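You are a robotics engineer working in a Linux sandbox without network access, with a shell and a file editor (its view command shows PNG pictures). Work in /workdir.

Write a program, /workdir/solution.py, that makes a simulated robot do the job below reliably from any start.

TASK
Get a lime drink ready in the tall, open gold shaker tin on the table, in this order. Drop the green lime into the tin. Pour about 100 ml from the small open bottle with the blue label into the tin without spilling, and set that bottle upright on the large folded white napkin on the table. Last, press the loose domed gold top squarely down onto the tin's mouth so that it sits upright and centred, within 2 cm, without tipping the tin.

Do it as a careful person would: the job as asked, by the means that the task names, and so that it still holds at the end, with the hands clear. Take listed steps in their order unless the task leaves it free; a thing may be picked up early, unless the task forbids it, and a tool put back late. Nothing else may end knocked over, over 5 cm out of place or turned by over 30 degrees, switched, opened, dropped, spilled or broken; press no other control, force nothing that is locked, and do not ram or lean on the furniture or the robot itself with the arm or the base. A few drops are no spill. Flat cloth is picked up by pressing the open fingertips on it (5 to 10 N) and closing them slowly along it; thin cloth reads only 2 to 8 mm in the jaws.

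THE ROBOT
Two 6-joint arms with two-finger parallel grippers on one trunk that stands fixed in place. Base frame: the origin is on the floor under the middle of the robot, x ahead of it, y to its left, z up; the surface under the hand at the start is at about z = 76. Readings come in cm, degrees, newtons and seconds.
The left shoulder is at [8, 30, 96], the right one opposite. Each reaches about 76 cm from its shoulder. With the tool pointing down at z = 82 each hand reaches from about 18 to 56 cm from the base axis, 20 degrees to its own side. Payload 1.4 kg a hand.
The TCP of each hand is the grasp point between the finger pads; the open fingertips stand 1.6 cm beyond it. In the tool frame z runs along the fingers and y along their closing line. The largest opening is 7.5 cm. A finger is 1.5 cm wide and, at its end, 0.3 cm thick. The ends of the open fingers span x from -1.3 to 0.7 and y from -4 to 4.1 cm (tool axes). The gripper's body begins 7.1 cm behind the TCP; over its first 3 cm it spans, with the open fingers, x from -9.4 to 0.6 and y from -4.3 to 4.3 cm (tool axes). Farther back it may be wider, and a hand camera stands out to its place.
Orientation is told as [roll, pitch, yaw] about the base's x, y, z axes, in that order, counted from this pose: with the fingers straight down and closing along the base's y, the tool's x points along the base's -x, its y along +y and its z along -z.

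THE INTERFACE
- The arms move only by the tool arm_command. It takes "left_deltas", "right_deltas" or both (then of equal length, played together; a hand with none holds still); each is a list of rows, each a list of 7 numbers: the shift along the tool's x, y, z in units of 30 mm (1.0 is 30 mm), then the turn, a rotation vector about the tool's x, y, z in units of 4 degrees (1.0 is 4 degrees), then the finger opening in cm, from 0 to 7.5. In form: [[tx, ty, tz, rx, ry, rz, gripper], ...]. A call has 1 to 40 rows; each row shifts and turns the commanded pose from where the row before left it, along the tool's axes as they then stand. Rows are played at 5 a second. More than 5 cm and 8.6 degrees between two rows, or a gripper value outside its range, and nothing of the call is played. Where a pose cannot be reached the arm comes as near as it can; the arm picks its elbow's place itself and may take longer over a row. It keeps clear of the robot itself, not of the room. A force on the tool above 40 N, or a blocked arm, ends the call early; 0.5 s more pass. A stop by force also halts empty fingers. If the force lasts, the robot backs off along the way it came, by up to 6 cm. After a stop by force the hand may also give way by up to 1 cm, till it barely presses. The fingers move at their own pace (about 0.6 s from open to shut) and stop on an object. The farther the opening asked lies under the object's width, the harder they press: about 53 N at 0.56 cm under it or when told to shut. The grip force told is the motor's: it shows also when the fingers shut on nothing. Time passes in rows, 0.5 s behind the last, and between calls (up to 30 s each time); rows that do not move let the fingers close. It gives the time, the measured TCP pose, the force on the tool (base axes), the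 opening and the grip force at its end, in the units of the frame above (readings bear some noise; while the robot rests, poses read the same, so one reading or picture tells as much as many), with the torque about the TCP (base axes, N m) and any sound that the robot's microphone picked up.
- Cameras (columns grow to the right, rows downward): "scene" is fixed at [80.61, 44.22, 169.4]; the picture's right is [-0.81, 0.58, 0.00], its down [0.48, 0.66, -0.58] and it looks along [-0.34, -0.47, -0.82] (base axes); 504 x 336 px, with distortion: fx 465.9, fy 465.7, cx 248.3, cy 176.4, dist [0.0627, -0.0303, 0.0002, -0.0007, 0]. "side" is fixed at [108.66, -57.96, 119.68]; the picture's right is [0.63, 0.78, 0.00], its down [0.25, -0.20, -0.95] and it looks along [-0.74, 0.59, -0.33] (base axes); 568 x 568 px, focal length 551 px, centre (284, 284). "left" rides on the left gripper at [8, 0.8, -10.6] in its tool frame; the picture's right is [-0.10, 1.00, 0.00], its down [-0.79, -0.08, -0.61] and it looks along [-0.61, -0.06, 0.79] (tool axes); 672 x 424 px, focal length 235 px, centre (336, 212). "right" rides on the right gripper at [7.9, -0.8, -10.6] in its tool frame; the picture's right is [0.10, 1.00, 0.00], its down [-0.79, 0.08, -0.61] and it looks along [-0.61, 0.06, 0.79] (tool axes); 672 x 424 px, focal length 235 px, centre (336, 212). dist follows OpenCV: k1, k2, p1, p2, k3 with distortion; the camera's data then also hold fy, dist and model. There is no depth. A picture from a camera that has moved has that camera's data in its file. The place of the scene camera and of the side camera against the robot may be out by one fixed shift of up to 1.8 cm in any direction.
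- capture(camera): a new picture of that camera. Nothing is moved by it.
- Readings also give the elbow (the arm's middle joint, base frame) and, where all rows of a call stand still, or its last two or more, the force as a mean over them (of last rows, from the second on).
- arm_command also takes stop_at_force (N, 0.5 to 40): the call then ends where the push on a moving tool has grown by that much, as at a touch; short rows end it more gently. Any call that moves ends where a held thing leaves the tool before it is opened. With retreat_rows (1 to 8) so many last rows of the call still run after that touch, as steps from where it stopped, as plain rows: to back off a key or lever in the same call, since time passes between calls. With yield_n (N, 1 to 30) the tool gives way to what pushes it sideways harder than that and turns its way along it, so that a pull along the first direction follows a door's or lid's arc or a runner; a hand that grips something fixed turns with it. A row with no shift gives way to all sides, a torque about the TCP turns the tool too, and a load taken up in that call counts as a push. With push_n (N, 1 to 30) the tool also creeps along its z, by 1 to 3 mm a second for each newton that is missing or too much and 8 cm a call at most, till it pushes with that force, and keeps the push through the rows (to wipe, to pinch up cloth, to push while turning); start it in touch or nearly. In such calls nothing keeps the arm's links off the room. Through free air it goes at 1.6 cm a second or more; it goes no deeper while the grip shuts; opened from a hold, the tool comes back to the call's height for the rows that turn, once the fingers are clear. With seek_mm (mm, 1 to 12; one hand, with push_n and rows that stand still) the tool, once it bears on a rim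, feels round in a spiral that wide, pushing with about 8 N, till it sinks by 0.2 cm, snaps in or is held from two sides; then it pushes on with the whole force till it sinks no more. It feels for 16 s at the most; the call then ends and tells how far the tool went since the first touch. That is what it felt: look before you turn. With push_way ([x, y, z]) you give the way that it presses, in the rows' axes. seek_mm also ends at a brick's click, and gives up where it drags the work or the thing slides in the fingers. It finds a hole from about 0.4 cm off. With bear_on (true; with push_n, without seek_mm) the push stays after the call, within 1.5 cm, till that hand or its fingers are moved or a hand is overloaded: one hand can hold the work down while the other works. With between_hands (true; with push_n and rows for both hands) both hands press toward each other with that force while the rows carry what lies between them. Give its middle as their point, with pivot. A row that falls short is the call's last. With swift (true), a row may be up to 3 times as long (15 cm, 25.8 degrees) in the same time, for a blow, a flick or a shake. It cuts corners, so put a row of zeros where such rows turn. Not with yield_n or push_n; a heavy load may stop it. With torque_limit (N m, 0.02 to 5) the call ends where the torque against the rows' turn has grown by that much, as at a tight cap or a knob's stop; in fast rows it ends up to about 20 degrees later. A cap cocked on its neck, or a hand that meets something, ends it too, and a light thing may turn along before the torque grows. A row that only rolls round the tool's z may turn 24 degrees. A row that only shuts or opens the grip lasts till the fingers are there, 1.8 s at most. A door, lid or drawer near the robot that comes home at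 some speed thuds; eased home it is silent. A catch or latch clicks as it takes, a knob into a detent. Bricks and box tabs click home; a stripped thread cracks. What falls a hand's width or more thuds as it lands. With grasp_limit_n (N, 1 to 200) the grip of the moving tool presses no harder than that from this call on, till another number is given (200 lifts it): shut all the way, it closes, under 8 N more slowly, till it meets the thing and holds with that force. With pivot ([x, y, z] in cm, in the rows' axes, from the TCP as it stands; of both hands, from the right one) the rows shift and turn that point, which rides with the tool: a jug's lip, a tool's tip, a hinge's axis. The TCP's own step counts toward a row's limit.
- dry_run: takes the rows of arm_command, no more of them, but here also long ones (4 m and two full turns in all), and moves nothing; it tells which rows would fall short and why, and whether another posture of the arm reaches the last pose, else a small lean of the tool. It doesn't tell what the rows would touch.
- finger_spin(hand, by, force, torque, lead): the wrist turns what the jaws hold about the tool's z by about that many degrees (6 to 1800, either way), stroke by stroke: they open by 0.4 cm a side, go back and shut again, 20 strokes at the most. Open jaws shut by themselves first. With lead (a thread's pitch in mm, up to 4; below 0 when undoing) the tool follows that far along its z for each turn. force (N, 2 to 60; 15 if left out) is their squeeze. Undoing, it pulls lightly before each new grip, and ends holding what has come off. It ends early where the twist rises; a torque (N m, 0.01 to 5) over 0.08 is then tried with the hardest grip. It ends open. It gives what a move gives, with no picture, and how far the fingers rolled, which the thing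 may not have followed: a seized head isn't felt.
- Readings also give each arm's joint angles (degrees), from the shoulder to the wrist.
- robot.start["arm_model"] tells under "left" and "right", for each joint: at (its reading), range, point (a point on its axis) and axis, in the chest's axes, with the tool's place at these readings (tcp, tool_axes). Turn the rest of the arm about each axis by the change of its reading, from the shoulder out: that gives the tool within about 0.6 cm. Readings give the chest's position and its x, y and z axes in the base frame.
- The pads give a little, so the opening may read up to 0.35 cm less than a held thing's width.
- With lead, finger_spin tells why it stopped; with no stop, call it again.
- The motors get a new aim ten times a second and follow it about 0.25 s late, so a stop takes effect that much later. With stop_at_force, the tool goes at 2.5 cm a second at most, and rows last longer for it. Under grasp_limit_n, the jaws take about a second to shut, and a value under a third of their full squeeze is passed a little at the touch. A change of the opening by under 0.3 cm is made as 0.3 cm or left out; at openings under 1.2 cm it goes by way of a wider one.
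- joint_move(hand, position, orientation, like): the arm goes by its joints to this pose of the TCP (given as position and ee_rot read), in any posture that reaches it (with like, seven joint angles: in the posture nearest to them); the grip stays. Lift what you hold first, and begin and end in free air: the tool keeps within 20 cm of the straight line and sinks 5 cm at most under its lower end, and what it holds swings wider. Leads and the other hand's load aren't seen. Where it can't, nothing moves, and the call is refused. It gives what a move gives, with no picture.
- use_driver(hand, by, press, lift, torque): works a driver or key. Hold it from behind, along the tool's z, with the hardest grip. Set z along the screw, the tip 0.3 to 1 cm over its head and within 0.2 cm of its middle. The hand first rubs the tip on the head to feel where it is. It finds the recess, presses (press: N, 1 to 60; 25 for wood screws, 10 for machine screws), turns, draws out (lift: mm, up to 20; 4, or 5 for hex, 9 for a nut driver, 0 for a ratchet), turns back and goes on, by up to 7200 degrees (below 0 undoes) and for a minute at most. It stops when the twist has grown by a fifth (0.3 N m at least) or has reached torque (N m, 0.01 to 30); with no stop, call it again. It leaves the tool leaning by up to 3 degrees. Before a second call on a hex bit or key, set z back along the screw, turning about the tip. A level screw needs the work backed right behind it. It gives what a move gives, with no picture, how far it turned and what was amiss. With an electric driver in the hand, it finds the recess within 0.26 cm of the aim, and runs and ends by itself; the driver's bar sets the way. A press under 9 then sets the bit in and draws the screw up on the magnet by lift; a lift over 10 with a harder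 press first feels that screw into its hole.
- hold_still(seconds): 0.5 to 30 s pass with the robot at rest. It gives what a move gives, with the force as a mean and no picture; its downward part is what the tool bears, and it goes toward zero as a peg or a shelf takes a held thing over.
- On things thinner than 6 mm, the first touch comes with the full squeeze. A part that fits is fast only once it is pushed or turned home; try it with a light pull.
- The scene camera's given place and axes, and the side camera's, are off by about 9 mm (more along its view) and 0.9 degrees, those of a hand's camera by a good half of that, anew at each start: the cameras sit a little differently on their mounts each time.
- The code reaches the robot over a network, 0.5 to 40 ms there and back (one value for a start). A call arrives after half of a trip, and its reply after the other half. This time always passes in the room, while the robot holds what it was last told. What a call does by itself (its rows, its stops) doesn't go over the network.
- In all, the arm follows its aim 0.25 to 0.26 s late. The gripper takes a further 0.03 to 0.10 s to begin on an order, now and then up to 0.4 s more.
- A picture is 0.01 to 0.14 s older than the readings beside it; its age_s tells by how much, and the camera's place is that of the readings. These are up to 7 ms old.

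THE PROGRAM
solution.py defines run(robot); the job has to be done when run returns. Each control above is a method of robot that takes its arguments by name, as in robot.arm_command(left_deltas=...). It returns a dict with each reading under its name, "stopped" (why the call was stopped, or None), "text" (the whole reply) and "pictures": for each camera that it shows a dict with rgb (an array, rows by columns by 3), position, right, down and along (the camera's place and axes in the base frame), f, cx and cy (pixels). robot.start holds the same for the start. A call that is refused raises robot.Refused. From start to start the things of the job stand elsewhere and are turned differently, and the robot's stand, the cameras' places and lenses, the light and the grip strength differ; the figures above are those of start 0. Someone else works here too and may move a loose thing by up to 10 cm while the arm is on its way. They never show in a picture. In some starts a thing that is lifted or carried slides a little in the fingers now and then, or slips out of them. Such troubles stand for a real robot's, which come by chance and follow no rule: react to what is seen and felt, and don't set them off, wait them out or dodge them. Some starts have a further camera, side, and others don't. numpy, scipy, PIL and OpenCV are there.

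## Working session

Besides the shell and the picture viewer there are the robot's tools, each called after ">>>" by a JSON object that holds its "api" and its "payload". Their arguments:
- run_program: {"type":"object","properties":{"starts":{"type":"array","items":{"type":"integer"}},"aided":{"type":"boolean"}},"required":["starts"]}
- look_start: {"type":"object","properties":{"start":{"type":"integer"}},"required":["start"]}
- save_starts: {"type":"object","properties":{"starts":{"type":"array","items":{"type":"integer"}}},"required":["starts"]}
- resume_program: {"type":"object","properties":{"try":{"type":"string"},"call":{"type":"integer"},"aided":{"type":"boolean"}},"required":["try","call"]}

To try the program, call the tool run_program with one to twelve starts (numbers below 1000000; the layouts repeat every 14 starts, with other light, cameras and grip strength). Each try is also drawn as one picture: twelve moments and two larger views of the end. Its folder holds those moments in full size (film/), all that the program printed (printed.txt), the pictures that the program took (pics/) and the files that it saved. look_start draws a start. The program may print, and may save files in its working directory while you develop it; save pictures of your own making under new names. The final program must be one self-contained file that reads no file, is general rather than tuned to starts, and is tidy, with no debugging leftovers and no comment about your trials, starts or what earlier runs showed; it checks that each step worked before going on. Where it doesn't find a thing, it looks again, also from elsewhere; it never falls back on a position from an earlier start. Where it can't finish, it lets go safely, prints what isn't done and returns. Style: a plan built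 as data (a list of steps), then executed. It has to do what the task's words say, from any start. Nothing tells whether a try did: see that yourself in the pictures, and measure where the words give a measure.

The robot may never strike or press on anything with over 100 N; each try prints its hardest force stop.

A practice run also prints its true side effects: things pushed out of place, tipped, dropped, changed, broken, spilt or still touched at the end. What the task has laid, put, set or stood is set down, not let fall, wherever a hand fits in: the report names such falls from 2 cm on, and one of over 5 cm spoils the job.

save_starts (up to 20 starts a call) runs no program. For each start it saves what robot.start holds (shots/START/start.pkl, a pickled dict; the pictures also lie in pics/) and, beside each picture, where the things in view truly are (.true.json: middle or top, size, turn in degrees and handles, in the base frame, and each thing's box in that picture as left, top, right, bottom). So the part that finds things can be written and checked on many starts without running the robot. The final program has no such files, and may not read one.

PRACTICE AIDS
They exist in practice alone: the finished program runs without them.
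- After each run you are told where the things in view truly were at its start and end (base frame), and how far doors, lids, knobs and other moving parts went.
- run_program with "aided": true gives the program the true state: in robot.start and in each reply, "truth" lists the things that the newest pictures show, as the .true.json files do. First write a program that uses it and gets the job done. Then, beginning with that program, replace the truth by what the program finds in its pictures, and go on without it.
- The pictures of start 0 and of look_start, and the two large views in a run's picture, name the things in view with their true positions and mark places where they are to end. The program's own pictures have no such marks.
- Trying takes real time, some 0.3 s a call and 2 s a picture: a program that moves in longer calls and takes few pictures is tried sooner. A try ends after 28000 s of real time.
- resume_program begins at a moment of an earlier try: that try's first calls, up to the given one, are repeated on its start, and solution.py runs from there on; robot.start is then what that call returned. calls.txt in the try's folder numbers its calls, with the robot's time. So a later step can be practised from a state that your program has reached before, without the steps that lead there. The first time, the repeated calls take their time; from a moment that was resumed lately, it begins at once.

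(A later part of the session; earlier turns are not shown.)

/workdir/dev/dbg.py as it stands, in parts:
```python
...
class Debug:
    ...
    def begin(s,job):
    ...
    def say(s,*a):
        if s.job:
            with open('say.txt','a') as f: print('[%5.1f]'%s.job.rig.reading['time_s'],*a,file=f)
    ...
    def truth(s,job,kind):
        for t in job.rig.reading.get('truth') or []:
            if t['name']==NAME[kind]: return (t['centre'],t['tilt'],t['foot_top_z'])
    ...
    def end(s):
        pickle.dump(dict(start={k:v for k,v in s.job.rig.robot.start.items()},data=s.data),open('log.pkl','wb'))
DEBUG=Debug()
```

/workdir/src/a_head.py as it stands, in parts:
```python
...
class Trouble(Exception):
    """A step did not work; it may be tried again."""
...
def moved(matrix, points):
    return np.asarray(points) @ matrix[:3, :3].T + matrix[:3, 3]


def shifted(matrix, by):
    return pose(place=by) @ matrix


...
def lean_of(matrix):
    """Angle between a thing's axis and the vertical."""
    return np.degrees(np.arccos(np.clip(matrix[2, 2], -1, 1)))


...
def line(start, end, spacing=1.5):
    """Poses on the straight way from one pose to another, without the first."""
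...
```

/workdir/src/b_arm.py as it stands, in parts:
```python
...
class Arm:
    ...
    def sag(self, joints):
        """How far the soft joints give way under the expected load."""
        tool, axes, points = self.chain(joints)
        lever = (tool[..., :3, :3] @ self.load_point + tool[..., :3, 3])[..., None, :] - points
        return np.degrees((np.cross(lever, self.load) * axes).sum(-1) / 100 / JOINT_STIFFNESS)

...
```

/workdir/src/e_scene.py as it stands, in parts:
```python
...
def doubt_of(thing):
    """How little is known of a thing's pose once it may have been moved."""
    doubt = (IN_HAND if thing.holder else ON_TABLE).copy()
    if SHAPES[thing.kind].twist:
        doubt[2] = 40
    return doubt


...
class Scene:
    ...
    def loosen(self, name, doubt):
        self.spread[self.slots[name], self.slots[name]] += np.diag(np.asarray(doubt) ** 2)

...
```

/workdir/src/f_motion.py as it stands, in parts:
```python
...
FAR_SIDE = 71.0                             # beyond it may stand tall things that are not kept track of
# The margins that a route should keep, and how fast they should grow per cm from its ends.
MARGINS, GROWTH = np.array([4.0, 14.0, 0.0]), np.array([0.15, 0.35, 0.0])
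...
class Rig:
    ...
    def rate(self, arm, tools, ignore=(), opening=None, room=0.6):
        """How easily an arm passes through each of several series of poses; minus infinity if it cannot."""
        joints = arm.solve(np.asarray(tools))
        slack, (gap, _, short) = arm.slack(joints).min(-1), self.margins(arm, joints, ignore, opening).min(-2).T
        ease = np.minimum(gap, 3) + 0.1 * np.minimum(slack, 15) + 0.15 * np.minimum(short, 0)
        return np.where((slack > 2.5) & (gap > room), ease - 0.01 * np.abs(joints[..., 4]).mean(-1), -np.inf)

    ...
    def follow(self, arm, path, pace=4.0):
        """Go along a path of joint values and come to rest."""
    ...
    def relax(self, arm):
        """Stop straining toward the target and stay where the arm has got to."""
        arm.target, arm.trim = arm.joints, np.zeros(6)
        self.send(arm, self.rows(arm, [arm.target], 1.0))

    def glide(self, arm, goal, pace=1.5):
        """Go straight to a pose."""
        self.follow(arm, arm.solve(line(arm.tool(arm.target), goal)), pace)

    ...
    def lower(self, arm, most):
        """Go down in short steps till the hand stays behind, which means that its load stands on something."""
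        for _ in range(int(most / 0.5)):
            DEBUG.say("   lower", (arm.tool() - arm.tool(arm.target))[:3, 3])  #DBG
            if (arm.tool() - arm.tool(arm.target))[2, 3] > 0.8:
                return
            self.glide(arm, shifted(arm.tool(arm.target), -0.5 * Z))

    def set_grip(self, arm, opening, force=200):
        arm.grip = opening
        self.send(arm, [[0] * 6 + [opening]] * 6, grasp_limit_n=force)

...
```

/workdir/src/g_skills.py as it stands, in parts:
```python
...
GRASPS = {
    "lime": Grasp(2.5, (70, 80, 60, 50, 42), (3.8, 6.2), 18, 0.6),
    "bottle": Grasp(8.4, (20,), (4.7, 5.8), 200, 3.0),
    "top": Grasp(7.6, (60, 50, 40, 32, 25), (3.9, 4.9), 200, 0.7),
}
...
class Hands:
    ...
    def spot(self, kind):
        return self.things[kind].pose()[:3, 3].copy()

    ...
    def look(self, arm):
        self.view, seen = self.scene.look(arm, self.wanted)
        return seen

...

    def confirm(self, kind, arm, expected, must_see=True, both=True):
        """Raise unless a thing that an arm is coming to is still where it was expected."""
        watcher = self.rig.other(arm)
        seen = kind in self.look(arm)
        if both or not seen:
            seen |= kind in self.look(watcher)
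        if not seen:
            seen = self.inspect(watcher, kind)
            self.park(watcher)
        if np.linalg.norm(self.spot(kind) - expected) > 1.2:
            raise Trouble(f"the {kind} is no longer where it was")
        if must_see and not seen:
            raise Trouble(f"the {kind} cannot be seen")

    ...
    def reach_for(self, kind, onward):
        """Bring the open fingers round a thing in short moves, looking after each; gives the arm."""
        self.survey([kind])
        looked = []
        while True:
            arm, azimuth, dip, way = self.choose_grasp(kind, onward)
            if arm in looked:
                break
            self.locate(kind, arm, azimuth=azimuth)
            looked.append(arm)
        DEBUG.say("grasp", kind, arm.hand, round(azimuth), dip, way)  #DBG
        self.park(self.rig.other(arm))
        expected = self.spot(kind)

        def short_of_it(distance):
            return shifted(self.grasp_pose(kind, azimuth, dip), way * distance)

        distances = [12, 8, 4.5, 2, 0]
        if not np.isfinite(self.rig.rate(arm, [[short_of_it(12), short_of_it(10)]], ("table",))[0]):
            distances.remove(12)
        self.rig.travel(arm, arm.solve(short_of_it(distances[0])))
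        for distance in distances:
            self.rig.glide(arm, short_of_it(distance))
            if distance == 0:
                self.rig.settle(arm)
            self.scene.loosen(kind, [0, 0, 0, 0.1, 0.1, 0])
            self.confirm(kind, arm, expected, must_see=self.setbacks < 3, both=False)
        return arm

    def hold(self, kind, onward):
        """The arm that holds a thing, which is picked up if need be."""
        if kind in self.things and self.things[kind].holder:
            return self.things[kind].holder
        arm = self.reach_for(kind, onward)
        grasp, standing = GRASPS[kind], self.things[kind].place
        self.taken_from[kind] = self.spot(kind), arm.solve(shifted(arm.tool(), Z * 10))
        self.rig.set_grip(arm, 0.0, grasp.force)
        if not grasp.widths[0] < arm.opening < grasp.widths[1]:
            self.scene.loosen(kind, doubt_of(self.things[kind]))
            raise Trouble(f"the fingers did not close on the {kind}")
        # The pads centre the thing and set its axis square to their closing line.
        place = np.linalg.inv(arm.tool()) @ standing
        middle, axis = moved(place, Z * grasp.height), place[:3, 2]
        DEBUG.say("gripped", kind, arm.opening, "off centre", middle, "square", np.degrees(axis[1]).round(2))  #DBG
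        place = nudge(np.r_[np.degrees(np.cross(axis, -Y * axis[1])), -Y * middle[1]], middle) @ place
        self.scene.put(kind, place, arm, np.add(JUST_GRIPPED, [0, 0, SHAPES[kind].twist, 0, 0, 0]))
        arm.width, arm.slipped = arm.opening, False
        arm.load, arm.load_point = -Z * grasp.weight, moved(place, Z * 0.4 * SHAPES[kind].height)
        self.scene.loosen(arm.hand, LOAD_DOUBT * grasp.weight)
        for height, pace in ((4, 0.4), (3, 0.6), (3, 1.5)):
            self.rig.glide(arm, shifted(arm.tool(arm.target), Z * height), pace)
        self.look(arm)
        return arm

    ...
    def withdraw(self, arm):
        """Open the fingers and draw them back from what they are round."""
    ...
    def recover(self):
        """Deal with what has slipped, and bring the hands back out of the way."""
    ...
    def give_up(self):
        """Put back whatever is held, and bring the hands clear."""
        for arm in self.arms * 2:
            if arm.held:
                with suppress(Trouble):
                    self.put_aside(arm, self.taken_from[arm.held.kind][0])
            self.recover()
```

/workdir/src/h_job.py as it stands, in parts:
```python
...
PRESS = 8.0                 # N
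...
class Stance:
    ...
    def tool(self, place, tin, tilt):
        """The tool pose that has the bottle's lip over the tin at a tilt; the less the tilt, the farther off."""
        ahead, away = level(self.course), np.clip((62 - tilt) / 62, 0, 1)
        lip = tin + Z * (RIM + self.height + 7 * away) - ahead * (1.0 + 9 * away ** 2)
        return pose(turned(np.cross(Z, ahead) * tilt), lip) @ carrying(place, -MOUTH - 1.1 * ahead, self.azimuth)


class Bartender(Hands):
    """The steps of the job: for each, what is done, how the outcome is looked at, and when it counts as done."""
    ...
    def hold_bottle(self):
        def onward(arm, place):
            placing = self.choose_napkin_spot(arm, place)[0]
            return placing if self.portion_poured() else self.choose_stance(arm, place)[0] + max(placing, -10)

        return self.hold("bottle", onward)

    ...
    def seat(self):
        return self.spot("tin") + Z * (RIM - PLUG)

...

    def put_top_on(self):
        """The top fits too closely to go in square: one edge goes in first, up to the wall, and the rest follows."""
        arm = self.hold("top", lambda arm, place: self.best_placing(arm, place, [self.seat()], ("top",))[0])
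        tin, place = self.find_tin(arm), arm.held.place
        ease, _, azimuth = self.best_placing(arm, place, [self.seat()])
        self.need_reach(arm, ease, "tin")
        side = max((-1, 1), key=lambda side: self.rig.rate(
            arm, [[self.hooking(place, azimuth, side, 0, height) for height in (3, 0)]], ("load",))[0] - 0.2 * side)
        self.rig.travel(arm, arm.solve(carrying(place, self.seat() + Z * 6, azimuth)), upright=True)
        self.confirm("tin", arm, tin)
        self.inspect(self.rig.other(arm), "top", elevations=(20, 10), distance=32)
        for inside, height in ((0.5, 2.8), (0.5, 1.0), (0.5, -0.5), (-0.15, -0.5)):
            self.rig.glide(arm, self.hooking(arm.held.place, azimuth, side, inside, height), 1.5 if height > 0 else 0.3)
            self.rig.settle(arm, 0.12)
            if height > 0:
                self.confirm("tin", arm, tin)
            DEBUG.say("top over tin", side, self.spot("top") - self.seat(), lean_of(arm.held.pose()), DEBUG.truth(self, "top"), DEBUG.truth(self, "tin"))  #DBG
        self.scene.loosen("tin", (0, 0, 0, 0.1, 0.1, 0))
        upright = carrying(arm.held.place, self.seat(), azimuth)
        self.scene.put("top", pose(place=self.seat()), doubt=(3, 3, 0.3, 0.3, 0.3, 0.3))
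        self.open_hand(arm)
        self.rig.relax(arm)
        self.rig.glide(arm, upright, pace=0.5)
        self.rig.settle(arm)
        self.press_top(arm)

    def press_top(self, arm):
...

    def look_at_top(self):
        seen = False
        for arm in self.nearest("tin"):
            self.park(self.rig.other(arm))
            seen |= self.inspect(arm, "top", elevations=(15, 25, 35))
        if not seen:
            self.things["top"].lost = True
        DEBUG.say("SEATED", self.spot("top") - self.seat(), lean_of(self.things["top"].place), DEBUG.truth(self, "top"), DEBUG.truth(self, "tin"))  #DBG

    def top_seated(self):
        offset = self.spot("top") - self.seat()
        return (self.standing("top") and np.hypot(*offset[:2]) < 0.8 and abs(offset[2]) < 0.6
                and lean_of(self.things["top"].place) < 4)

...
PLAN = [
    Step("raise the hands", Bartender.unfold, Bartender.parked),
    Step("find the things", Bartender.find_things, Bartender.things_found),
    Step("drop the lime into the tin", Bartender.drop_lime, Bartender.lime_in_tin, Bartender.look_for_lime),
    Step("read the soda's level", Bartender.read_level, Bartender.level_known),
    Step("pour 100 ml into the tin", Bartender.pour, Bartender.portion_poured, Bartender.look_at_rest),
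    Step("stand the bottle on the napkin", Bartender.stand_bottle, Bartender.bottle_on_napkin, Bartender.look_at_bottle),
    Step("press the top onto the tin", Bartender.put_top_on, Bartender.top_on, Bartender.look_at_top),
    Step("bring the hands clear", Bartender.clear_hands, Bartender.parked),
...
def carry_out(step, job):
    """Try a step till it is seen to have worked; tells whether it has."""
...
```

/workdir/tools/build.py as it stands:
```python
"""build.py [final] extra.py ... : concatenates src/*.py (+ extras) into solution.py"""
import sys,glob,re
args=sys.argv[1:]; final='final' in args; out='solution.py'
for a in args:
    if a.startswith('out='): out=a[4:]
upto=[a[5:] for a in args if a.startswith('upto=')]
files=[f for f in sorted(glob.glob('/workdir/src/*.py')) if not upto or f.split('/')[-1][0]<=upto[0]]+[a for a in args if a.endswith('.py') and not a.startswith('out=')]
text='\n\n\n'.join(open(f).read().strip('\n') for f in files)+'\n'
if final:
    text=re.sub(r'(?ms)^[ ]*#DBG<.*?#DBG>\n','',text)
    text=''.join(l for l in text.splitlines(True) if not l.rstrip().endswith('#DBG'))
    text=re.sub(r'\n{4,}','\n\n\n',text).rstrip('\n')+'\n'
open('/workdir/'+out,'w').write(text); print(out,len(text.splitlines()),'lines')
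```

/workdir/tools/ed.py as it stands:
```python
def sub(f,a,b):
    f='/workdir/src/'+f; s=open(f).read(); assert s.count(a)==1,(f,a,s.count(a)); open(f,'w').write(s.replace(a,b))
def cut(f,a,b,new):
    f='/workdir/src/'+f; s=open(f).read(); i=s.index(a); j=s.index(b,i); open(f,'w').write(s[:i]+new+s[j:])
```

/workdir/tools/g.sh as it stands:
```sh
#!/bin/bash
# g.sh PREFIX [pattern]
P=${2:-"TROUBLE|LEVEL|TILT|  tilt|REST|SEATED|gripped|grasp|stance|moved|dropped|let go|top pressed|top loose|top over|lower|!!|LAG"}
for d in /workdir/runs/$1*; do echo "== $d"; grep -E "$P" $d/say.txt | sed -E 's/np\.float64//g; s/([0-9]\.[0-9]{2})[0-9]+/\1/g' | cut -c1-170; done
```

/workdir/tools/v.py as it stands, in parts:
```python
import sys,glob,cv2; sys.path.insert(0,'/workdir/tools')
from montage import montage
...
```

```bash
cd /workdir && tools/g.sh 022_start12 "TROUBLE|SEATED|grasp|gripped|moved|dropped|top over|top pressed|top loose|LAG|!!" | head -40;  tools/g.sh 022_start7 "gripped|lower|let go|REST|TILT"; tools/g.sh 022_start1[013] "found tin|moved|dropped|lower|let go|REST|TILT|LAG"
```

```text
== /workdir/runs/022_start12
[ 39.4] grasp lime left 22 70 [-0.51 -0.2   0.84]
[ 58.4] gripped lime 4.43 off centre [0.08 0.08 0.01] square -0.13
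[ 79.2]     moved lime 50.7 18.0
[ 83.8] !! ['heard: thud']
[111.2] grasp bottle right 31 20 [-0.85 -0.51  0.12]
[121.0]     moved napkin 23.5 9.9
[131.4] gripped bottle 5.21 off centre [-0.04 -0.04 -0.02] square 0.03
[207.8]     moved napkin 14.9 0.8
[250.3] grasp top left -15 25 [-0.95  0.25  0.21]
[271.1] gripped top 4.51 off centre [0.18 0.02 0.01] square -0.1
[302.4] top over tin -1 [ 0.39 -0.27  4.24] 8.31 ([63.7, -0.3, 98.0], 8, [92.6, 103.4]) ([63.9, -0.4, 83.1], 0, [76.0, 90.2])
[314.7] top over tin -1 [ 0.46 -0.26  2.4 ] 8.05 ([63.7, -0.5, 96.3], 8, [90.9, 101.6]) ([63.9, -0.4, 83.1], 0, [76.0, 90.2])
[318.4] top over tin -1 [ 0.51 -0.16  0.93] 8.25 ([63.8, -0.4, 94.8], 8, [89.5, 100.2]) ([63.9, -0.4, 83.1], 0, [76.0, 90.2])
[324.6] top over tin -1 [-0.46  0.24  0.57] 7.23 ([62.9, 0.1, 94.4], 7, [89.1, 99.7]) ([63.7, -0.3, 83.2], 2, [75.9, 90.4])
[335.6] top loose [-0.06  0.05 -0.14] 0.36 ([63.8, -0.4, 93.8], 0, [89.2, 98.4])
[340.2] top pressed [-2.2, 1.8, 6.0] ([63.8, -0.4, 93.8], 0, [89.2, 98.4]) ([63.9, -0.4, 83.1], 0, [76.0, 90.2])
[340.2] !! ['stopped in row 3 (left hand): the arm was blocked; the commanded pose is now the measured one']
[342.7] TROUBLE press the top onto the tin stopped in row 3 (left hand): the arm was blocked; the commanded pose is now the measured one
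[356.8] grasp top left -28 25 [-0.87  0.45  0.21]
[369.6] TROUBLE press the top onto the tin the top cannot be seen
[377.1] grasp top left -28 25 [-0.87  0.45  0.21]
[390.3] TROUBLE press the top onto the tin the top cannot be seen
[400.3] grasp top left -28 25 [-0.87  0.45  0.21]
[433.4] gripped top 4.51 off centre [ 0.04 -0.05  0.02] square -0.05
[459.6] top over tin -1 [ 0.51 -0.22  4.25] 8.40 ([63.9, -0.3, 97.9], 8, [92.5, 103.2]) ([63.9, -0.4, 83.1], 0, [76.0, 90.2])
[465.2] top over tin -1 [ 0.34 -0.19  2.4 ] 7.90 ([63.7, -0.4, 96.2], 7, [90.9, 101.5]) ([63.9, -0.4, 83.1], 0, [76.0, 90.2])
[473.2] top over tin -1 [ 0.41 -0.23  0.93] 8.11 ([63.8, -0.4, 94.7], 8, [89.4, 100.0]) ([63.9, -0.4, 83.1], 0, [76.0, 90.2])
[479.4] top over tin -1 [-0.31  0.14  0.64] 7.51 ([63.1, 0.0, 94.3], 7, [89.1, 99.6]) ([63.8, -0.4, 83.1], 1, [76.0, 90.3])
[490.2] top loose [-0.27  0.22 -0.07] 0.81 ([63.8, -0.4, 93.8], 0, [89.2, 98.4])
[494.8] top pressed [-3.3, 1.6, 4.1] ([63.8, -0.4, 93.8], 0, [89.2, 98.4]) ([63.9, -0.4, 83.1], 0, [76.0, 90.2])
[494.8] !! ['stopped in row 3 (left hand): the arm was blocked; the commanded pose is now the measured one']
[497.3] TROUBLE press the top onto the tin stopped in row 3 (left hand): the arm was blocked; the commanded pose is now the measured one
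[513.9] grasp top left -28 25 [-0.87  0.45  0.21]
[538.1] gripped top 4.54 off centre [-0.02 -0.09  0.15] square -0.45
[565.8] top over tin -1 [ 0.39 -0.19  4.15] 8.12 ([63.8, -0.2, 97.8], 8, [92.5, 103.2]) ([63.9, -0.4, 83.1], 0, [76.0, 90.2])
[572.5] top over tin -1 [ 0.4  -0.16  2.27] 7.94 ([63.8, -0.3, 96.1], 7, [90.7, 101.4]) ([63.9, -0.4, 83.1], 0, [76.0, 90.2])
[577.1] top over tin -1 [ 0.46 -0.23  1.02] 8.06 ([63.9, -0.3, 94.8], 8, [89.5, 100.2]) ([63.9, -0.4, 83.1], 0, [76.0, 90.2])
[583.3] top over tin -1 [-0.42  0.18  0.49] 7.12 ([63.1, 0.1, 94.2], 7, [89.0, 99.5]) ([63.7, -0.3, 83.1], 1, [75.9, 90.4])
[592.8] top loose [-0.17  0.08 -0.06] 0.75 ([63.8, -0.4, 93.8], 0, [89.2, 98.4])
== /workdir/runs/022_start7
[ 57.2] gripped lime 5.12 off centre [ 0.21 -0.   -0.18] square 0.32
[126.9] gripped bottle 5.33 off centre [-0.01  0.04  0.05] square -0.22
[178.1] TILT 87.27 87.34 100.67 ([42.2, 9.4, 97.3], 87, [93.4, 101.3])
[188.5] REST 100.67 102.58 0.70
[203.8]    lower [-0.07  0.01  0.09]
[205.0]    lower [-0.02  0.04  0.32]
[206.1]    lower [0.17 0.06 0.78]
[207.2]    lower [0.28 0.12 1.26]
[208.1] let go bottle [ 69.55 -11.06  76.79] 1.6 ([69.6, -11.0, 84.8], 0, [76.6, 92.9])
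[247.4] gripped top 4.5 off centre [-0.28 -0.   -0.15] square 0.06
== /workdir/runs/022_start10
[  8.2]     found tin [41.2 -6.8 76. ] 0.96
[ 72.4]     dropped tin 2960.7 2.5
[ 79.3]     found tin [48.4 -2.8 76. ] 0.64
[196.0] TILT 89.40 89.56 101.55 ([44.3, 5.8, 99.8], 89, [96.0, 103.5])
[207.9] REST 101.55 96.01 0.70
[223.3]    lower [ 0.   -0.1  -0.17]
[224.5]    lower [ 0.15 -0.01  0.33]
[225.6]    lower [0.35 0.04 0.86]
[226.5] let go bottle [ 67.91 -16.73  76.82] 1.2 ([67.4, -16.8, 84.8], 2, [76.6, 93.0])
== /workdir/runs/022_start11
[  8.2]     found tin [47.6 -1.2 76. ] 0.75
[175.9] TILT 90.69 91.09 103.67 ([52.2, -5.5, 98.8], 91, [95.4, 102.2])
[182.1] LAG right [ 0.42 -0.41  1.19 -2.65 -0.15 -0.75]
[187.9] REST 103.67 None 0.03
[198.4]    lower [-0.04 -0.02  0.02]
[199.5]    lower [0.05 0.03 0.2 ]
[200.7]    lower [0.2  0.07 0.7 ]
[201.8]    lower [0.37 0.13 1.15]
[202.7] let go bottle [63.08 -8.68 76.68] 1.7 ([62.9, -8.8, 84.8], 2, [76.6, 93.0])
[213.5]     moved bottle 35.3 1.0
== /workdir/runs/022_start13
[  8.2]     found tin [ 58.  -25.2  76. ] 0.67
[  8.2]     moved lime 58.0 4.0
[186.7] TILT 89.93 90.44 104.80 ([59.9, -9.4, 98.1], 91, [94.8, 101.4])
[198.5] REST 104.80 106.22 0.70
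[216.2]    lower [ 0.03 -0.01  0.33]
[217.3]    lower [0.04 0.02 0.32]
[218.5]    lower [0.19 0.04 0.75]
[219.6]    lower [0.29 0.04 1.24]
[220.5] let go bottle [ 77.3  -19.63  76.79] 0.8 ([77.0, -19.4, 84.8], 0, [76.6, 92.9])
[266.2]     found tin [ 54.8 -17.2  76. ] 0.56
```

```bash
cd /workdir && python3 - <<'E'
import sys; sys.path.insert(0,'/workdir/tools')
from ed import *
sub('f_motion.py','[2, 3] > 0.8:','[2, 3] > 0.7:')
f='g_skills.py'
sub(f,'''            self.confirm(kind, arm, expected, must_see=self.setbacks < 3, both=False)
''','''            self.confirm(kind, arm, expected, must_see=self.setbacks < 3)
            if not np.isfinite(self.rig.rate(arm, [line(arm.tool(), short_of_it(0))], (kind, "table"), room=0)[0]):
                raise Trouble(f"something is in the way to the {kind}")
''')
sub(f,'''    def confirm(self, kind, arm, expected, must_see=True, both=True):''','''    def confirm(self, kind, arm, expected, must_see=True):''')
sub(f,'''        seen = kind in self.look(arm)
        if both or not seen:
            seen |= kind in self.look(watcher)
''','''        seen = kind in self.look(arm) + self.look(watcher)
''')
f='h_job.py'
sub(f,'''    def put_top_on(self):
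        """The top fits too closely to go in square: one edge goes in first, up to the wall, and the rest follows."""
''','''    def hook_top(self):
        """Put the top in and leave the open fingers round it; gives the arm.

        It fits too closely to go in square, so one edge goes in first, up to the wall, and the rest follows.
        """
''')
cut(f,'        self.press_top(arm)\n','    def look_at_top(self','''        return arm

    def press_top(self):
        self.pressed = False
        arm = self.reach_for("top", lambda arm, place: 0) if self.top_seated() else self.hook_top()
        self.confirm("top", arm, self.seat(), must_see=self.setbacks < 3)
        DEBUG.say("top loose", self.spot("top") - self.seat(), lean_of(self.things["top"].place), DEBUG.truth(self, "top"))  #DBG
        if not self.top_seated():
            raise Trouble("the top has caught on the rim")
        self.grip(arm, "top")
        self.rig.press(arm, self.seat(), PRESS)
        DEBUG.say("top pressed", DEBUG.truth(self, "top"), DEBUG.truth(self, "tin"))  #DBG
        self.pressed = True
        self.scene.loosen("top", (3, 3, 0, 0.3, 0.3, 0.3))
        self.withdraw(arm)

''')
sub(f,"Bartender.put_top_on, Bartender.top_on,","Bartender.press_top, Bartender.top_on,")
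sub('f_motion.py','''    def set_grip(self''','''    def press(self, arm, point, force):
        """Press straight down at a point for a moment, by leading the soft joints as far as they give way."""
        arm.load, arm.load_point = Z * force, moved(np.linalg.inv(arm.tool()), point)
        lead = np.linalg.norm((arm.tool(arm.target - arm.sag(arm.target)) - arm.tool(arm.target))[:3, 3])
        with suppress(Trouble):
            for share in (0.5, 1.0, 0.0):
                arm.load = Z * force * share * min(1, MOST_LEAD / lead)
                self.follow(arm, [arm.target])
                DEBUG.say("top pressed", arm.load, lead, self.reading[arm.hand + "_ft_force"])  #DBG
        arm.load = np.zeros(3)
        self.relax(arm)

    def set_grip(self''')
sub('f_motion.py','''# The margins that a route''','''MOST_LEAD = 4.0                             # a command much farther ahead of the tool counts as a blocked arm
# The margins that a route''')
f='g_skills.py'
sub(f,'''        self.rig.set_grip(arm, 0.0, grasp.force)
        if not grasp.widths[0] < arm.opening < grasp.widths[1]:
            self.scene.loosen(kind, doubt_of(self.things[kind]))
            raise Trouble(f"the fingers did not close on the {kind}")
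''','''        self.grip(arm, kind)
''')
sub(f,'''    def hold(self''','''    def grip(self, arm, kind):
        grasp = GRASPS[kind]
        self.rig.set_grip(arm, 0.0, grasp.force)
        if not grasp.widths[0] < arm.opening < grasp.widths[1]:
            self.things[kind].lost = True
            raise Trouble(f"the fingers did not close on the {kind}")

    def hold(self''')
E
cat > dev/exp10.py <<'E'
def run(robot):
    import dataclasses
    job=Bartender(robot); DEBUG.begin(job)
    carry_out(PLAN[0],job); carry_out(PLAN[1],job)
    job.full=180
    for force,late in ((2,0),(4,0),(1,1)):
        GRASPS['bottle']=dataclasses.replace(GRASPS['bottle'],force=200 if late else force)
        try:
            arm=job.hold_bottle()
            if late:
                job.rig.glide(arm,shifted(arm.tool(arm.target),-Z*5)); job.rig.set_grip(arm,0.0,force)
                job.rig.glide(arm,shifted(arm.tool(arm.target),Z*2),0.5); job.rig.set_grip(arm,0.0,200)
                job.rig.glide(arm,shifted(arm.tool(arm.target),Z*5),0.5)
            print('held',arm.opening,DEBUG.truth(job,'bottle')); job.give_up()
        except Trouble as t:
            print(force,t,[a.opening for a in job.arms],DEBUG.truth(job,'bottle')); job.recover(); print('  ->',DEBUG.truth(job,'bottle'))
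    GRASPS['bottle']=dataclasses.replace(GRASPS['bottle'],force=200)
    arm=job.hold_bottle(); print(arm.opening); job.give_up()
    DEBUG.end()
E
python3 tools/build.py dev/dbg.py dev/exp10.py
```

```text
solution.py 1796 lines
```

>>> {"api": "run_program", "payload": {"starts": [7], "aided": true}}

```text
start 7: the program ran to its end; ended at 282 s after 181 calls; force stops 0; side effects: none; picture: runs/023_start7/film.png
truly, at the start (base frame, cm): lime middle [50.9, 13.1, 78.3], turned -98.0 degrees; cocktail shaker middle [44.9, 0.5, 83.1], turned -84.0 degrees; soda water bottle middle [51.2, -24.8, 84.1], turned 70.0 degrees; folded napkin middle [70.4, -10.9, 76.3], turned 62.0 degrees; shaker top middle [65.3, 8.6, 80.6], turned -88.0 degrees; dip dish middle [67.0, -36.0, 78.0], turned -90.0 degrees; record brush middle [69.0, 30.0, 77.1], turned -98.0 degrees; coaster middle [69.0, 44.0, 76.3], turned -80.0 degrees; tumbler middle [68.0, -51.0, 80.6], turned -90.0 degrees; coaster middle [69.0, 56.0, 76.3], turned -90.0 degrees; wine glass middle [81.0, -46.0, 86.2], turned -90.0 degrees; foil capsule middle [81.9, -17.9, 97.9], turned 90.0 degrees
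truly, at the end (base frame, cm): lime middle [50.9, 13.1, 78.3], turned -98.0 degrees; cocktail shaker middle [44.9, 0.5, 83.1], turned -84.0 degrees; soda water bottle middle [52.2, -25.1, 84.1], turned 72.0 degrees; folded napkin middle [70.4, -10.9, 76.3], turned 62.0 degrees; shaker top middle [65.3, 8.6, 80.6], turned -88.0 degrees
2 stopped in row 13 (right hand): the held thing left the tool; the commanded pose is now the measured one [7.5, 3.2] ([50.8, -24.9, 84.1], 0, [76.0, 92.2])
  -> ([50.8, -24.9, 84.1], 0, [76.0, 92.2])
4 stopped in row 11 (right hand): the held thing left the tool; the commanded pose is now the measured one [7.5, 5.18] ([50.5, -25.0, 84.1], 0, [76.0, 92.2])
  -> ([50.6, -25.0, 84.1], 0, [76.0, 92.2])
held 5.17 ([50.6, -25.2, 94.8], 1, [86.6, 103.0])
5.32
```

```bash
cd /workdir && ls src dev tools && wc -l src/*.py && python3 tools/build.py dev/dbg.py && wc -l solution.py
```

```text
dev:
crops.py
dbg.py
exp1.py
exp10.py
exp2.py
exp3.py
exp4.py
exp5.py
exp6.py
exp7.py
exp8.py
exp9.py
lib0.py
off.py
plot.py
resume.py
sim.py
t1.py
t10.py
t11.py
t12.py
t13.py
t14.py
t15.py
t16.py
t17.py
t18.py
t19.py
t2.py
t20.py
t21.py
t22.py
t23.py
t24.py
t25.py
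t26.py
t27.py
t28.py
t29.py
t3.py
t30.py
t31.py
t32.py
t33.py
t4.py
t5.py
t6.py
t7.py
t8.py
t9.py
vis0.py

src:
a_head.py
b_arm.py
c_things.py
d_vision.py
e_scene.py
e_soda.py
f_motion.py
g_skills.py
h_job.py

tools:
build.py
common.py
ed.py
g.sh
montage.py
v.py
  112 src/a_head.py
  148 src/b_arm.py
   75 src/c_things.py
  261 src/d_vision.py
  169 src/e_scene.py
   54 src/e_soda.py
  208 src/f_motion.py
  344 src/g_skills.py
  334 src/h_job.py
 1705 total
solution.py 1775 lines
1775 solution.py
```

```bash
cd /workdir && cat src/a_head.py src/b_arm.py src/c_things.py
```

```text
"""Get a lime drink ready: lime into the tin, 100 ml of soda after it, bottle onto the napkin, top onto the tin.

Things are found by fitting their known shapes to the pictures.  The same fits correct the arms' joint
offsets and the cameras' mounts, so that every move is planned in true coordinates.  The soda's level is
read from the pictures, and the bottle is tilted to the angle at which it keeps just 100 ml less.
Lengths are in cm, angles in degrees unless noted, poses are 4 x 4 matrices.
"""
import itertools
from collections.abc import Callable
from contextlib import suppress
from dataclasses import dataclass
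from functools import lru_cache

import cv2
import numpy as np
from scipy.linalg import block_diag
from scipy.ndimage import uniform_filter1d
from scipy.spatial.distance import cdist
from scipy.spatial.transform import Rotation
import pickle, time  #DBG

TABLE_Z = 76.0
X, Y, Z = np.eye(3)


class Trouble(Exception):
    """A step did not work; it may be tried again."""


# ---------------------------------------------------------------------------------------------- geometry

def pose(turn=None, place=(0, 0, 0)):
    matrix = np.eye(4)
    if turn is not None:
        matrix[:3, :3] = turn
    matrix[:3, 3] = place
    return matrix


def turned(vector):
    """Rotation matrix of a rotation vector in degrees."""
    return cv2.Rodrigues(np.radians(np.asarray(vector, float)))[0]


def turn_of(matrix):
    """Rotation vector in degrees of a rotation matrix or a pose."""
    return Rotation.from_matrix(matrix[..., :3, :3]).as_rotvec(degrees=True)


def nudge(change, about=np.zeros(3)):
    """The motion that turns by change[:3] about a point and then shifts by change[3:]."""
    turn = turned(change[:3])
    return pose(turn, about - turn @ about + change[3:])


def change_between(start, end):
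    """The turn and shift, in the axes of one pose, that lead to another."""
    step = np.linalg.inv(start) @ end
    return np.r_[turn_of(step), step[:3, 3]]


def turning(axes, about, frame):
    """How a frame turns and shifts, in its own axes, per degree about each of these axes."""
    return np.c_[axes @ frame[:3, :3], np.radians(np.cross(axes, frame[:3, 3] - about)) @ frame[:3, :3]]


def nudging(pivot, frame):
    """How a frame turns and shifts, in its own axes, per unit of a nudge in the axes of another."""
    axes = pivot[:3, :3].T
    return np.vstack([turning(axes, pivot[:3, 3], frame), np.c_[np.zeros((3, 3)), axes @ frame[:3, :3]]])


def moved(matrix, points):
    return np.asarray(points) @ matrix[:3, :3].T + matrix[:3, 3]


def shifted(matrix, by):
    return pose(place=by) @ matrix


def unit(vectors):
    return vectors / (np.linalg.norm(vectors, axis=-1, keepdims=True) + 1e-12)


def heading(vector):
    return np.degrees(np.arctan2(vector[1], vector[0]))


def level(azimuth):
    """The level unit vector with this heading."""
    return turned(Z * azimuth) @ X


def lean_of(matrix):
    """Angle between a thing's axis and the vertical."""
    return np.degrees(np.arccos(np.clip(matrix[2, 2], -1, 1)))


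def aimed(azimuth, dip, roll=0.0):
    """Tool axes with the fingers pointing along a heading and so far below the horizon."""
    return turned(Z * azimuth) @ turned(Y * (90 + dip)) @ turned(Z * roll)


def line(start, end, spacing=1.5):
    """Poses on the straight way from one pose to another, without the first."""
    turn = turn_of(start[:3, :3].T @ end[:3, :3])
    shift = end[:3, 3] - start[:3, 3]
    count = int(max(np.linalg.norm(shift) / spacing, np.linalg.norm(turn) / (3 * spacing))) + 1
    return np.array([pose(start[:3, :3] @ turned(turn * k), start[:3, 3] + shift * k)
                     for k in np.arange(1, count + 1) / count])


# ---------------------------------------------------------------------------------------------- the arms

FULL_OPENING = 7.5
FINGERTIPS = np.array([0.0, 0.0, 1.6])
JOINT_STIFFNESS = np.array([80.0, 80.0, 80.0, 10.0, 10.0, 10.0])      # N m per radian
HOME = np.array([20.0, 0.0, 80.0, 85.0, 0.0, 0.0])
# Likely size of an arm's errors: six joint offsets, its foot's tilt and shift, its camera's turn and shift.
ARM_DOUBT = np.array([0.6, 0.5, 0.6, 3.0, 2.0, 2.0] + [0.2, 0.2, 0.01] + [0.35] * 3 + [0.4] * 3 + [0.5] * 3)


def camera_pose(picture):
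    u, _, v = np.linalg.svd(np.array([picture["right"], picture["down"], picture["along"]], float).T)
    return pose(u @ v, picture["position"])


def read_pose(reading, hand):
    turn = Rotation.from_euler("xyz", reading[hand + "_ee_rot"], degrees=True).as_matrix()
    return pose(turn @ aimed(0, 90), reading[hand + "_position"])


class Arm:
    """One arm's geometry, the errors found in it, and what it holds.

    Joint values are base swing, shoulder, elbow, wrist pitch, wrist yaw and roll, as the motors read them.
    """

    def __init__(self, hand, start):
        model = start["arm_model"][hand]
        points = np.array(model["point"]) + start["chest position"]
        foot, shoulder, elbow, wrist = points[[0, 1, 3, 4]]
        tool = read_pose(start, hand)
        self.hand = hand
        self.inward = -np.sign(foot[1])
        self.foot = np.array([foot[0], foot[1], shoulder[2]])
        self.shoulder = np.linalg.norm((shoulder - foot)[:2])
        self.upper, self.fore = np.linalg.norm(elbow - shoulder), np.linalg.norm(wrist - elbow)
        bend = np.degrees(np.arccos(unit(elbow - shoulder) @ unit(wrist - elbow)))
        self.crook = model["at"][3] - bend
        self.link = 7.4
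        self.tcp = np.array([4.42, 0.0, 16.6])
        ranges = np.array(model["range"])[[1, 3, 4, 5, 6]] - np.array([0, 0, 0, 90, 0])[:, None]
        self.limits = np.vstack([[-100, 100], ranges])
        self.limits[2, 0] = self.crook + 10
        self.rated_mount = np.linalg.inv(tool) @ camera_pose(start["pictures"][hand])
        self.rest = self.inverse(tool)
        self.home = HOME * [self.inward, 1, 1, 1, 1, 1]
        self.set_errors(np.zeros(len(ARM_DOUBT)))
        self.command = tool                 # the pose that the motors were last told
        self.target = self.rest             # the joint values that this was meant to give
        self.joints = self.rest             # the joint values last read
        self.trim = np.zeros(6)             # what is added to a target against friction and sag
        self.load = np.zeros(3)             # the force that the tool is expected to bear ...
        self.load_point = np.zeros(3)       # ... at this point of the tool
        self.grip = self.opening = FULL_OPENING
        self.held = None
        self.width = 0.0                    # of what is held, where it was gripped
        self.slipped = False                # whether that has slid far in the fingers, or out of them
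        self.tint = None                    # the table's colour in this arm's camera

    def chain(self, joints):
        """Tool poses, joint axes and points on the axes of an arm without errors."""
        swing, shoulder, elbow, pitch, yaw, roll = np.radians(np.moveaxis(joints, -1, 0))[..., None]
        out = np.cos(swing) * X + np.sin(swing) * Y
        across = np.cos(swing) * Y - np.sin(swing) * X

        def leaning(angle):
            return np.sin(angle) * out + np.cos(angle) * Z

        at_shoulder = self.foot + self.shoulder * out
        at_elbow = at_shoulder + self.upper * leaning(shoulder)
        at_pitch = at_elbow + self.fore * leaning(shoulder + elbow - np.radians(self.crook))
        ahead, under = leaning(shoulder + elbow + pitch), leaning(shoulder + elbow + pitch + np.pi / 2)
        at_yaw = at_pitch + self.link * ahead
        along = np.cos(yaw) * ahead + np.sin(yaw) * across
        side = np.cos(yaw) * across - np.sin(yaw) * ahead
        tool = np.zeros(out.shape[:-1] + (4, 4))
        tool[..., :3, :3] = np.stack([np.cos(roll) * under + np.sin(roll) * side,
                                      np.cos(roll) * side - np.sin(roll) * under, along], -1)
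        tool[..., :3, 3] = at_yaw + tool[..., :3, :3] @ self.tcp
        tool[..., 3, 3] = 1
        axes = np.stack([Z + 0 * out, across, across, across, -under, along], -2)
        points = np.stack([self.foot + 0 * out, at_shoulder, at_elbow, at_pitch, at_yaw, at_yaw], -2)
        return tool, axes, points

    def inverse(self, tool):
        """Joint values for tool poses of an arm without errors; NaN out of reach."""
        def dot(a, b):
            return (a * b).sum(-1)

        along = tool[..., :3, 2]
        at_yaw = tool[..., :3, 3] - tool[..., :3, :3] @ self.tcp - self.foot
        out = unit(at_yaw * [1, 1, 0])
        across = np.cross(Z, out)
        ahead = unit(along - dot(along, across)[..., None] * across)
        wrist = at_yaw - self.link * ahead - self.shoulder * out
        cosine = (dot(wrist, wrist) - self.upper ** 2 - self.fore ** 2) / (2 * self.upper * self.fore)
        bend = np.arccos(np.where(np.abs(cosine) <= 1, cosine, np.nan))
        shoulder = (np.arctan2(dot(wrist, out), wrist[..., 2])
                    - np.arctan2(self.fore * np.sin(bend), self.upper + self.fore * np.cos(bend)))
        elbow = bend + np.radians(self.crook)
        pitch = (np.arctan2(dot(ahead, out), ahead[..., 2]) - shoulder - elbow + np.pi) % (2 * np.pi) - np.pi
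        under = np.cross(across, ahead)
        roll = np.arctan2(dot(tool[..., :3, 0], np.cross(along, under)), dot(tool[..., :3, 0], under))
        return np.degrees(np.stack([np.arctan2(out[..., 1], out[..., 0]), shoulder, elbow, pitch,
                                    np.arcsin(np.clip(dot(along, across), -1, 1)), roll], -1))

    def set_errors(self, errors):
        """The joint offsets are counted so that they turn the tool at its rest pose without shifting it."""
        self.errors = errors
        drift = (self.chain(self.rest + errors[:6])[0] - self.chain(self.rest)[0])[:3, 3]
        self.stand = shifted(nudge(errors[6:12], self.foot), -drift)
        self.mount = nudge(errors[12:], FINGERTIPS) @ self.rated_mount

    def tool(self, joints=None):
        """Where the tool truly is at these joint values, by default at the present ones."""
        return self.stand @ self.chain((self.joints if joints is None else joints) + self.errors[:6])[0]

    def solve(self, tool):
        """The joint values at which the tool truly has these poses."""
        return self.inverse(np.linalg.inv(self.stand) @ tool) - self.errors[:6]

    def slopes(self, frame):
        """How a frame that rides with the camera would move with each of the errors."""
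        tool, axes, points = self.chain(self.joints + self.errors[:6])
        rest, rest_axes, rest_points = self.chain(self.rest + self.errors[:6])
        drift = np.radians(np.cross(rest_axes, rest[:3, 3] - rest_points)) @ frame[:3, :3]
        return np.vstack([turning(axes, moved(self.stand, points), frame) - np.c_[np.zeros((6, 3)), drift],
                          nudging(pose(place=self.foot), frame),
                          nudging(self.stand @ tool @ pose(place=FINGERTIPS), frame)])

    def sag(self, joints):
        """How far the soft joints give way under the expected load."""
        tool, axes, points = self.chain(joints)
        lever = (tool[..., :3, :3] @ self.load_point + tool[..., :3, 3])[..., None, :] - points
        return np.degrees((np.cross(lever, self.load) * axes).sum(-1) / 100 / JOINT_STIFFNESS)

    def slack(self, joints):
        """The least room that any joint has left to its limit; very low out of reach."""
        room = np.minimum(joints - self.limits[:, 0], self.limits[:, 1] - joints).min(-1)
        return np.nan_to_num(room, nan=-90.0)

    def looking(self, eye, spot, roll=0.0):
        """The tool pose that has the camera at a place, and a spot in the free part of its picture."""
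        sight = np.asarray(spot, float) - eye
        turn = aimed(heading(sight), np.degrees(np.arcsin(-unit(sight)[2]))) @ turned(Z * roll) @ turned(Y * 20)
        return pose(turn, eye - turn @ self.mount[:3, 3])


# ---------------------------------------------------------------------------------------------- the things

def lathed(*profile):
    """Points on the rings (radius, height) of a turned body."""
    around = np.exp(2j * np.pi * np.arange(48) / 48)
    return np.vstack([np.c_[r * around.real, r * around.imag, np.full(48, z)] for r, z in profile])


@dataclass(frozen=True, eq=False)
class Shape:
    """A kind of thing, standing on the origin."""
    parts: tuple            # clouds of points whose convex hulls make it up
    drums: tuple            # (radius, height) of upright cylinders that enclose it
    twist: float = 0.0      # how well, if at all, its outline shows how it is turned about its axis
    rings: tuple = ()       # for glass, (radius, height, faintness) of the lines that show within its outline

    @property
    def height(self):
        return max(part[:, 2].max() for part in self.parts)


LABEL = (2.4, 7.4)          # heights of the edges of the bottle's label, which goes half way round
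BALL = lathed(*[(np.sin(a), 1 - np.cos(a)) for a in np.linspace(0.05, np.pi - 0.05, 17)])
SHAPES = {
    "tin": Shape((lathed((2.95, 0), (3.06, 0.15), (3.08, 0.8), (4.17, 14.1), (4.13, 14.2)),),
                 ((4.2, 14.2),)),
    "top": Shape((lathed((4.0, 0), (4.0, 0.9)),
                  lathed((4.24, 0.9), (4.26, 1.1), (4.08, 2.2), (3.76, 3.25), (3.15, 4.35), (2.5, 5.15), (2.0, 5.7)),
                  lathed((2.25, 5.7), (2.25, 8.65), (2.05, 9.0), (1.2, 9.26), (0.1, 9.33))),
                 ((4.3, 3.3), (3.5, 5.0), (2.3, 9.3))),
    "lime": Shape((BALL * [2.9, 2.4, 2.3],), ((2.9, 4.6),), twist=15.0),
    "bottle": Shape((lathed((2.68, 0.1), (2.68, 9.6), (2.35, 10.7), (1.45, 12.8)), lathed((1.18, 12.8), (1.18, 16.2))),
                    ((2.7, 11.5), (1.6, 16.2)),
                    rings=((1.15, 16.25, 2), (1.15, 13.1, 2), (2.7, LABEL[1], 3), (2.7, LABEL[0], 4), (2.6, 0.8, 3))),
    "napkin": Shape((np.array(list(itertools.product((-8.2, 8.2), (-8.2, 8.2), (0, 0.4)))),), (), twist=1.0),
}


@dataclass(eq=False)
class Thing:
    """A thing for as long as it stays in one place: in the base frame, or in the tool frame of its holder."""
    kind: str
    place: np.ndarray
    holder: Arm = None
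    lost: bool = False      # it was last known here, but has to be looked for

    def pose(self):
        return self.holder.tool() @ self.place if self.holder else self.place


def gripper_balls(opening):
    """Balls (x, y, z, radius) in the tool frame that fill the hand and its camera."""
    finger = [(-0.3, -0.1, 0.8, 0.9), (-0.7, 0.0, -1.3, 1.4), (-1.0, 0.4, -3.7, 1.7), (-3.7, 0.2, -4.2, 1.8),
              (-0.3, 1.5, -6.0, 1.3), (-3.0, 0.8, -6.2, 1.8), (-5.6, 0.3, -6.2, 1.8), (-8.2, 0.0, -6.0, 1.8)]
    fingers = [(x, side * (opening / 2 + y), z, r) for side in (-1, 1) for x, y, z, r in finger]
    plate = [(x, y, -8.4, 1.8) for x in (-1.0, -4.4, -7.8) for y in (-2.7, 0, 2.7)]
    motors = [(-4.4, 0, z, 3.2) for z in (-11, -14, -17)]
    camera = [(1.0, 0, -13.0, 1.5), (4.5, 0, -12.5, 1.6), (8.8, 0, -11.7, 2.1)]
    return np.array(fingers + plate + motors + camera)


def arm_balls(arm, joints, opening=None, bare=False):
    """Middles and radii of balls that fill an arm from its elbow on, and unless bare what it holds."""
    balls = gripper_balls(arm.opening if opening is None else opening)
    if arm.held and not bare:
        fill = [(0, 0, z, r) for r, height in SHAPES[arm.held.kind].drums
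                for z in np.linspace(min(r, height / 2), max(height - r, height / 2), 4)]
        balls = np.vstack([balls, np.c_[moved(arm.held.place, np.array(fill)[:, :3]), np.array(fill)[:, 3]]])
    tool, axes, points = arm.chain(joints + arm.errors[:6])
    hand = balls[:, :3] @ np.swapaxes(tool[..., :3, :3], -1, -2) + tool[..., None, :3, 3]
    elbow, pitch, yaw = (points[..., k, :] for k in (2, 3, 4))
    links = [elbow + (pitch - elbow) * k for k in np.linspace(0, 1, 6)]
    links += [yaw + axes[..., 4, :] * 6.5, (pitch + yaw) / 2 + axes[..., 4, :] * 5]
    middles = np.concatenate([hand, np.stack(links, -2)], -2)
    return moved(arm.stand, middles), np.r_[balls[:, 3], np.full(len(links), 4.0)]
```

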